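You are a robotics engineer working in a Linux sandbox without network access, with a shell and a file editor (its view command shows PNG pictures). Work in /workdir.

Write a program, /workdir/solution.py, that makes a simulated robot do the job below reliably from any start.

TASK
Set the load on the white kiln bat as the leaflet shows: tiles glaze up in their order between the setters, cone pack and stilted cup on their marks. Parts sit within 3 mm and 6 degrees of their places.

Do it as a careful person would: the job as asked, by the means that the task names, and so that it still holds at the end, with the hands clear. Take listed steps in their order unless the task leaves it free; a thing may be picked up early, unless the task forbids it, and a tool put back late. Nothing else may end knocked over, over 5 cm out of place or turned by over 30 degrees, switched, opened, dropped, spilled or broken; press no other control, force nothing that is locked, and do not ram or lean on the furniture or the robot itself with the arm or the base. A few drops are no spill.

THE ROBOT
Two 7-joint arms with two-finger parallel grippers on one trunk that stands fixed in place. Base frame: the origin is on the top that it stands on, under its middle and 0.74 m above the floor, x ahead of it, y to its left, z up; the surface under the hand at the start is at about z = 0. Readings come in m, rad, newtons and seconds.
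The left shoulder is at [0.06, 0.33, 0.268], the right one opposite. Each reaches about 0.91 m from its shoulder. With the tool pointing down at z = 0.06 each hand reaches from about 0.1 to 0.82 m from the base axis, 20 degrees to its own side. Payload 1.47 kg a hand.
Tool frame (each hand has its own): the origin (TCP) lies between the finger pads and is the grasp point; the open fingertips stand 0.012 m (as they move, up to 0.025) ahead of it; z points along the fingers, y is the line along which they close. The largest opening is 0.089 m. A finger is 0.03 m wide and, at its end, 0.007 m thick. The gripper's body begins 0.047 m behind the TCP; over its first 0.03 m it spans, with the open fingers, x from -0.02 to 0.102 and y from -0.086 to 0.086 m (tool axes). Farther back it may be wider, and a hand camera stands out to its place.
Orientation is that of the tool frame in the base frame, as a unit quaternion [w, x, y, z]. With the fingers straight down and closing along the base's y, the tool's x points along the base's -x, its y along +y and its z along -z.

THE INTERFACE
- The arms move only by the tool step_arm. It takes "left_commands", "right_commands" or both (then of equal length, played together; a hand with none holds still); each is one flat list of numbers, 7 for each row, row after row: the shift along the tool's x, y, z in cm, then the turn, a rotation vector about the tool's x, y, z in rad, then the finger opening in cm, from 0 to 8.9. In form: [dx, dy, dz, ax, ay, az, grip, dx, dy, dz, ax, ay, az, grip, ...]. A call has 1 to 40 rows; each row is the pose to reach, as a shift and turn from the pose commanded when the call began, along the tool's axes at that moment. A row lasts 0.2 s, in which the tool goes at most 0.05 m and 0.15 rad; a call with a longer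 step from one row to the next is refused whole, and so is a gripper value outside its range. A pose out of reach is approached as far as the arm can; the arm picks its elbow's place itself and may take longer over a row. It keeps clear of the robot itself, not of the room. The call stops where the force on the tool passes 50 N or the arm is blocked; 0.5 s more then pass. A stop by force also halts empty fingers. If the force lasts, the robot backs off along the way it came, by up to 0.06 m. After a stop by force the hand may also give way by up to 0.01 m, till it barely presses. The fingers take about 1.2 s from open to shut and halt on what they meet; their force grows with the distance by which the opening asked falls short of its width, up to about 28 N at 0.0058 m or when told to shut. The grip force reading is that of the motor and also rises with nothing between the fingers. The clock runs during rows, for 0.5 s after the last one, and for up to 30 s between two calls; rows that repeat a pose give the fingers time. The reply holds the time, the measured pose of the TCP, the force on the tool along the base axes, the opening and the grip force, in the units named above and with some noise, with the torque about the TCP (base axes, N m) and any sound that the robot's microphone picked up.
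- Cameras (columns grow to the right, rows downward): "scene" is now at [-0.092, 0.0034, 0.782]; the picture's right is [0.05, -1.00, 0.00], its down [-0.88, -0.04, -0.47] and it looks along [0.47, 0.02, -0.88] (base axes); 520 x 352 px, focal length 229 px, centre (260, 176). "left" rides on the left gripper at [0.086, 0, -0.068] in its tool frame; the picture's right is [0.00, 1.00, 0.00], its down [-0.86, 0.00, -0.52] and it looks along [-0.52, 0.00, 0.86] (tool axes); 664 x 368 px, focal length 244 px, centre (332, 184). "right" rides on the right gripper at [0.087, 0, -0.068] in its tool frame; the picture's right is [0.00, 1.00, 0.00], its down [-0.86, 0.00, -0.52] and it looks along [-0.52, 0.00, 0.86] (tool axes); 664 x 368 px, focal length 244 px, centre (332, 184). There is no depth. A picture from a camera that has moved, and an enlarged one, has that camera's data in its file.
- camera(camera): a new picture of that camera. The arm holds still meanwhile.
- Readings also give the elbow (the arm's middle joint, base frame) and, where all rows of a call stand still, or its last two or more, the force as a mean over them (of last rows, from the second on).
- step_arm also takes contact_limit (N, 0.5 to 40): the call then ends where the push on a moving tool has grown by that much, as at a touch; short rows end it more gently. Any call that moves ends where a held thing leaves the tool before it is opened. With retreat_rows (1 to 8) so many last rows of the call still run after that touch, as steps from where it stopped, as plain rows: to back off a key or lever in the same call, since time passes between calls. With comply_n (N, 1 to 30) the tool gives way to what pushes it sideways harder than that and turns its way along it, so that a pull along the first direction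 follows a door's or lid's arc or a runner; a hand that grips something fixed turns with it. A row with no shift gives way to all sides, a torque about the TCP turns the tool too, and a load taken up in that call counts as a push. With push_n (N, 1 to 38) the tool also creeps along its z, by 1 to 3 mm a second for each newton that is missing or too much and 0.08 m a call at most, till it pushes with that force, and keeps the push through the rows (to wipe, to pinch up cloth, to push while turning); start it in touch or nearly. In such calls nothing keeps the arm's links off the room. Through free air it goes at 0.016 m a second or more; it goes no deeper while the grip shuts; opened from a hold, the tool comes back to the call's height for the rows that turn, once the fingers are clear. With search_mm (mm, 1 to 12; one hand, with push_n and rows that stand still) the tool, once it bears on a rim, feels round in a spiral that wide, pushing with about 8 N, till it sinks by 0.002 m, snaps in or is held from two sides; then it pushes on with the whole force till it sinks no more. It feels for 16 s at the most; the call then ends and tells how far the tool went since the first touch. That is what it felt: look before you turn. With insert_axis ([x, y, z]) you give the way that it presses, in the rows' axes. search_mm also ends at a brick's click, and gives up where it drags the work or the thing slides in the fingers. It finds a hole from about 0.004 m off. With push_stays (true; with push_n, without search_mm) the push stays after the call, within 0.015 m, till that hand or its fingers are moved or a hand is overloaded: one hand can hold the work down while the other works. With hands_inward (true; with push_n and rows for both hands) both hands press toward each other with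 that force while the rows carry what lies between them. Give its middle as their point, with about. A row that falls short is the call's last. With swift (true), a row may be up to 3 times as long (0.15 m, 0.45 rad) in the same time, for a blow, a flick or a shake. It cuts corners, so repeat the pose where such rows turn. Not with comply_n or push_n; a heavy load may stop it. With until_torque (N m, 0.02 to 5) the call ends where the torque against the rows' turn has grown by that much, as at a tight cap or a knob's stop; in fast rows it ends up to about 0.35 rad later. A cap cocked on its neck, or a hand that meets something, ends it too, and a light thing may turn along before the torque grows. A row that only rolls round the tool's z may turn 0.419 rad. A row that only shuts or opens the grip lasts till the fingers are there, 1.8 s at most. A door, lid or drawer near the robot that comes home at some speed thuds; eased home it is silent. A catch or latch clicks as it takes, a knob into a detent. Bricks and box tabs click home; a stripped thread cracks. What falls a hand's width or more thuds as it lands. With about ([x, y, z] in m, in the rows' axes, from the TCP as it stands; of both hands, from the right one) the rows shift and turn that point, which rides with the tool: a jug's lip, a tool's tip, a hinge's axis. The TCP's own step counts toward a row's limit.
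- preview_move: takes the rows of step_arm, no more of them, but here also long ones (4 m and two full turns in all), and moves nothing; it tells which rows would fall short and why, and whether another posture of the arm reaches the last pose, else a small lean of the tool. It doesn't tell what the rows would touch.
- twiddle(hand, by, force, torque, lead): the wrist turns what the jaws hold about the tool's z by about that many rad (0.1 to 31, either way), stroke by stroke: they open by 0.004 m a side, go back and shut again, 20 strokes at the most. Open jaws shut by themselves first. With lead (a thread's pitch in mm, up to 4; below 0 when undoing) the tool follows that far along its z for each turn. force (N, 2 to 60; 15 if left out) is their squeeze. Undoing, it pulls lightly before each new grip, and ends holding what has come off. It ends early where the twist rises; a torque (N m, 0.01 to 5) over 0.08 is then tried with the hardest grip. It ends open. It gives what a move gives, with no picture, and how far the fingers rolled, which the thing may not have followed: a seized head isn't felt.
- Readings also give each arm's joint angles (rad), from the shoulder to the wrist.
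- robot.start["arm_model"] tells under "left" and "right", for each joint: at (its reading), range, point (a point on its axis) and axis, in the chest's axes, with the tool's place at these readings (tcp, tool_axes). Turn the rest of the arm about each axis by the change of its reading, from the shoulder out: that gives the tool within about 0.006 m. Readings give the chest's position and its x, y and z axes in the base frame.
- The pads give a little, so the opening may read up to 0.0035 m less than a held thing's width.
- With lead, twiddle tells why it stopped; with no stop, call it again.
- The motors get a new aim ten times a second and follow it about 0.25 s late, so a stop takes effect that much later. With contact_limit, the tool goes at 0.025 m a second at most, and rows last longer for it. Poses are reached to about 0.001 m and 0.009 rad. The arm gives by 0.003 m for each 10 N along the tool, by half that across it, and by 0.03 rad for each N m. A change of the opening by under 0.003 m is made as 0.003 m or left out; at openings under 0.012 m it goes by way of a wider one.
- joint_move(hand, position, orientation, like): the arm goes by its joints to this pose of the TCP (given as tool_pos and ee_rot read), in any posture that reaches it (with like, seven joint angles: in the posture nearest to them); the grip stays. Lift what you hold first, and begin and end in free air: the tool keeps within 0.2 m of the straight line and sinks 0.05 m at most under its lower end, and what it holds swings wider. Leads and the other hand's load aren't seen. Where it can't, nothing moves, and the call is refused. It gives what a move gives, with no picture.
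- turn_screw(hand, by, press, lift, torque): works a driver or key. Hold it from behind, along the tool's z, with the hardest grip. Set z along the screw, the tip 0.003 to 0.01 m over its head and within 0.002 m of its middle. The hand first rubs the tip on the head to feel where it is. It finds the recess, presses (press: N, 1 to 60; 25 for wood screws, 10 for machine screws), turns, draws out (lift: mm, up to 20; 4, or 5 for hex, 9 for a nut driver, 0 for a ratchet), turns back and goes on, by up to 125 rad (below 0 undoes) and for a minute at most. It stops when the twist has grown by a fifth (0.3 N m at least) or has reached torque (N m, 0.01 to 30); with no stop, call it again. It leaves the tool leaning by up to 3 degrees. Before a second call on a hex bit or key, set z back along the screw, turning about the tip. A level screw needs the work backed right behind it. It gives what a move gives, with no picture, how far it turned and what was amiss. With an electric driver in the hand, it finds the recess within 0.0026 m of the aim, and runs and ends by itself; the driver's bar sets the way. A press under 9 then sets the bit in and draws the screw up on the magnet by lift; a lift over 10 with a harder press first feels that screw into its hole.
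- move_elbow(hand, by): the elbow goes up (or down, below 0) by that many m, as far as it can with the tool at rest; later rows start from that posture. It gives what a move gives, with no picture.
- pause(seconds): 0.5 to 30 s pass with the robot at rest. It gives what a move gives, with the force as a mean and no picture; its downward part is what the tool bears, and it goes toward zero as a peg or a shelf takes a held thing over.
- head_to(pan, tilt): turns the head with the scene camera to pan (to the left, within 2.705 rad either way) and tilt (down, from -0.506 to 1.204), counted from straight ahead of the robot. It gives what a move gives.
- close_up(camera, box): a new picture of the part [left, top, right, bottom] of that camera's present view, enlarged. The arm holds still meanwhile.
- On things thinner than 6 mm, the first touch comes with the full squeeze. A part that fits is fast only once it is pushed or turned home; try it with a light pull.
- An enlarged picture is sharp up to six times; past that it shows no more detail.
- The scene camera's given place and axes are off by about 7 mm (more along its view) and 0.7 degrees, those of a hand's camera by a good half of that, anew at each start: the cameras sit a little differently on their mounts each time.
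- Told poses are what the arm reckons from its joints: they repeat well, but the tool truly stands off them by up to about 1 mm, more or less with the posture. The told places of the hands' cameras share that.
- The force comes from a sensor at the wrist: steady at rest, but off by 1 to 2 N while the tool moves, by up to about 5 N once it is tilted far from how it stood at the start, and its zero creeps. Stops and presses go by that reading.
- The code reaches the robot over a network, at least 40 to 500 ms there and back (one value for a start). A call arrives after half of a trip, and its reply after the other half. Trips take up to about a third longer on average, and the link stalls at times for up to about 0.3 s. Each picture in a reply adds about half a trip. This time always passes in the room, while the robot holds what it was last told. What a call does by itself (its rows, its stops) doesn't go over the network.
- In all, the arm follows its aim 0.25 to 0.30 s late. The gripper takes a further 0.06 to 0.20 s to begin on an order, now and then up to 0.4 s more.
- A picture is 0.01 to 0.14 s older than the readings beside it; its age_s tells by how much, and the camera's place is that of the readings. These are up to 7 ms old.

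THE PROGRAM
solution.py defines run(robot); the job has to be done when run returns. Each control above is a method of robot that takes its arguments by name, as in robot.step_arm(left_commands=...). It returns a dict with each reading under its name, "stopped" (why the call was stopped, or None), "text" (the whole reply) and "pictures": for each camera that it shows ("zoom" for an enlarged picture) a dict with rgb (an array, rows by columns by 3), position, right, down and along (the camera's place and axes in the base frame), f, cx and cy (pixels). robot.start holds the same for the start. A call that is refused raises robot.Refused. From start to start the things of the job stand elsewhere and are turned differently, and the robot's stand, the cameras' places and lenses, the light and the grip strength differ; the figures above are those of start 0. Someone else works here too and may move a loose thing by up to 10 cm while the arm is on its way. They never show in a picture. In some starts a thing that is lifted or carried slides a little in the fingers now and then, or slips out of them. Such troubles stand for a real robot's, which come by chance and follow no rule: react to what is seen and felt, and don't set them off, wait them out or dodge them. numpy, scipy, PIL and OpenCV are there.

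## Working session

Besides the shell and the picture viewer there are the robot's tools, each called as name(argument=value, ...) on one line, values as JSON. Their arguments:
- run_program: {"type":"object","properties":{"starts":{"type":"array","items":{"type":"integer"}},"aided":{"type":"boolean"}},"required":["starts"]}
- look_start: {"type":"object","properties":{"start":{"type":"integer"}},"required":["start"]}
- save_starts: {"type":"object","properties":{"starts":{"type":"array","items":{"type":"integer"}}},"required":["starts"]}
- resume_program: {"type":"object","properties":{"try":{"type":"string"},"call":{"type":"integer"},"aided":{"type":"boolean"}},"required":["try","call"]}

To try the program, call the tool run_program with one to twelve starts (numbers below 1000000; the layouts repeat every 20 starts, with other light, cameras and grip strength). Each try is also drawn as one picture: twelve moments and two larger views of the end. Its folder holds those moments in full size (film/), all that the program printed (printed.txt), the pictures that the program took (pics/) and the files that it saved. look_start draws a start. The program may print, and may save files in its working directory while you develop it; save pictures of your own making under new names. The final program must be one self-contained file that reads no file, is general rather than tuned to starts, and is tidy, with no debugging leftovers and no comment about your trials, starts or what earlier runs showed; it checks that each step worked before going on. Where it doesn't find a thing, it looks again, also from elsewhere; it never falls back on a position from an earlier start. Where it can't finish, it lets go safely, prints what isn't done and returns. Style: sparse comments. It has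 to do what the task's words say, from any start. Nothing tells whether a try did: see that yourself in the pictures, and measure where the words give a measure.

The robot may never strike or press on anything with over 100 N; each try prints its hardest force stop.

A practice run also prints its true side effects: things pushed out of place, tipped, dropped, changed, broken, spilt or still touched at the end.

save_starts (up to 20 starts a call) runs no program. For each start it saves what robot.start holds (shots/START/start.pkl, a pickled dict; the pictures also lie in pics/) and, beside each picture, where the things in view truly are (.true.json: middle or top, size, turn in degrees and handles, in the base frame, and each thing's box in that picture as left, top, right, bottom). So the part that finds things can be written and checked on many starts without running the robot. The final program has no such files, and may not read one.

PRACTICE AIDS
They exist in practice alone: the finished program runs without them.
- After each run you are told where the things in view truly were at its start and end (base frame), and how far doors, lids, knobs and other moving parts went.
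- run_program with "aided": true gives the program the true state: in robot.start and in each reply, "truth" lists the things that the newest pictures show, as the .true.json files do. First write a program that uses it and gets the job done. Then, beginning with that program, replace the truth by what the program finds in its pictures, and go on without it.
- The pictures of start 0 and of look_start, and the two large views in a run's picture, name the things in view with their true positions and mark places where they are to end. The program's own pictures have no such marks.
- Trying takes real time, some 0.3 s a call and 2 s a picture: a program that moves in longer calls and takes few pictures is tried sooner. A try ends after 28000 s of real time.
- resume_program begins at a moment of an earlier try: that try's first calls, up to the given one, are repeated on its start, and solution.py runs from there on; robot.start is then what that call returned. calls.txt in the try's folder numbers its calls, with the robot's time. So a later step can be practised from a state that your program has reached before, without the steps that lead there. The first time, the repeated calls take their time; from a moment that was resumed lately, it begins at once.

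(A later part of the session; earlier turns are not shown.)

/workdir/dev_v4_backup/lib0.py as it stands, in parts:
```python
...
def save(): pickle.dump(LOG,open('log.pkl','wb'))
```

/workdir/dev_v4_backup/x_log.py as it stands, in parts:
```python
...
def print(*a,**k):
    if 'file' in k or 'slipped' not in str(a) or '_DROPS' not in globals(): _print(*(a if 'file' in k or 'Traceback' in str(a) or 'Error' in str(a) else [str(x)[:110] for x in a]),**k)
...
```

```bash
cd /workdir/runs && python3 - <<'E'
from PIL import Image, ImageDraw
import json
rows=[('028_start227',['150_left','151_zoom','161_left','164_left']),('028_start229',['104_left','105_zoom','112_left','115_left'])]
for d,n in rows:
    import os
    print(d,[f for f in sorted(os.listdir(d+'/pics')) if f.endswith('.png') and f[:3].isdigit() and (145<int(f[:3])<170 if '227' in d else 100<int(f[:3])<118)])
rows=[('028_start227',['154_left','161_left']),('028_start229',['104_left','112_left'])]
im=Image.new('RGB',(664*2,368*2))
for j,(d,n) in enumerate(rows):
  for i,k in enumerate(n):
    p=Image.open(f'{d}/pics/{k}.png').convert('RGB').resize((664,368)); ImageDraw.Draw(p).text((5,5),d+' '+k,fill='yellow'); im.paste(p,(i*664,j*368))
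    m=json.load(open(f'{d}/pics/{k}.json')); print(d,k,{a:m[a] for a in m if a in('position','along')})
im.save('/tmp/m2.png')
E
```

```text
028_start227 ['150_left.png', '151_zoom.png', '154_left.png', '155_zoom.png', '161_left.png', '164_left.png', '165_zoom.png', '168_zoom.png']
028_start229 ['104_left.png', '105_zoom.png', '112_left.png', '115_left.png', '116_zoom.png']
028_start227 154_left {'position': [0.2328, -0.2953, 0.1867], 'along': [-0.0603, 0.5179, -0.8534]}
028_start227 161_left {'position': [0.2319, -0.2739, 0.2098], 'along': [-0.0317, 0.2899, -0.9565]}
028_start229 104_left {'position': [0.3585, 0.199, 0.1875], 'along': [0.028, 0.5176, -0.8551]}
028_start229 112_left {'position': [0.357, 0.1833, 0.1656], 'along': [0.0471, 0.7132, -0.6994]}
```

View /tmp/m2.png

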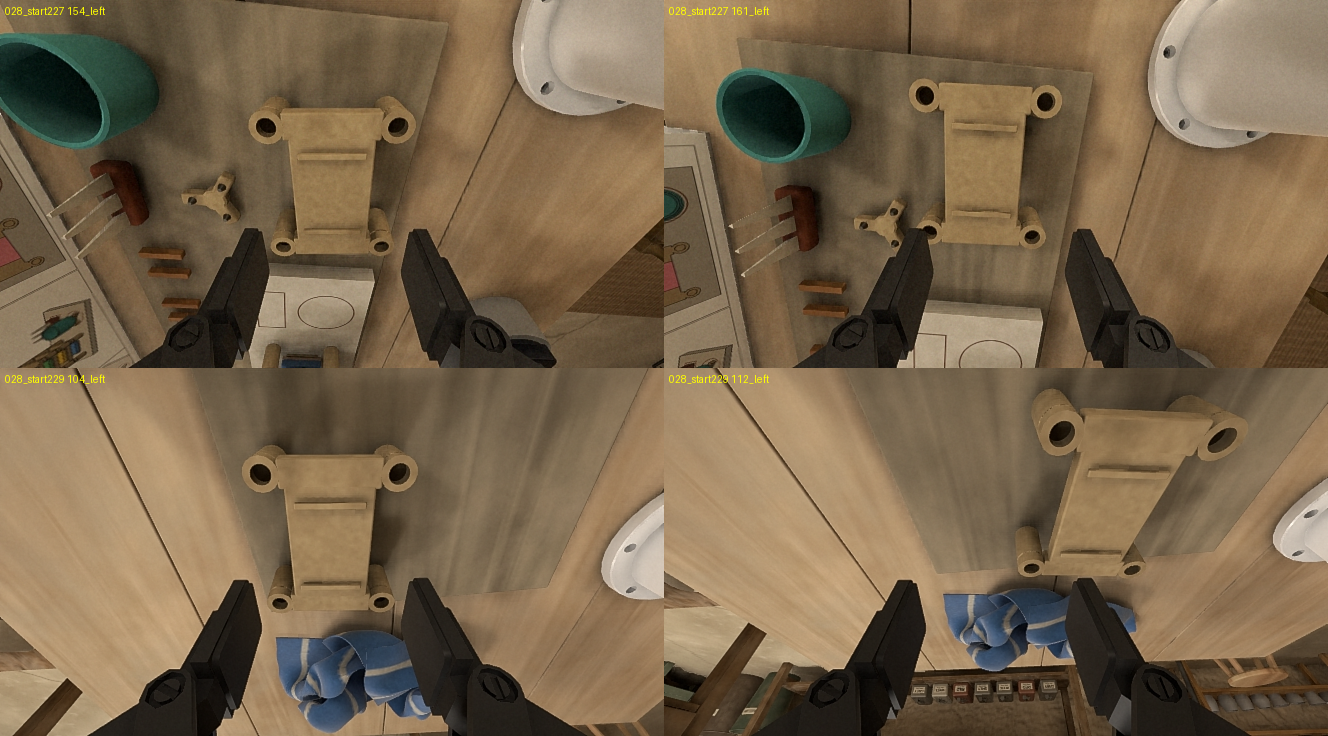

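```bash
cd /workdir && md5sum solution.py runs/027_start230/solution.py runs/028_start229/solution.py && grep -nE "^(import|from) " solution.py && grep -cE "open\(|truth|pickle|imwrite" solution.py
```

```text
783381222b67627d852f6fa0a940f3ae  solution.py
783381222b67627d852f6fa0a940f3ae  runs/027_start230/solution.py
783381222b67627d852f6fa0a940f3ae  runs/028_start229/solution.py
2:import functools
3:import itertools
4:import re
5:from collections import namedtuple
7:import cv2
8:import numpy as np
9:from scipy.optimize import least_squares
10:from scipy.spatial.transform import Rotation
0
```

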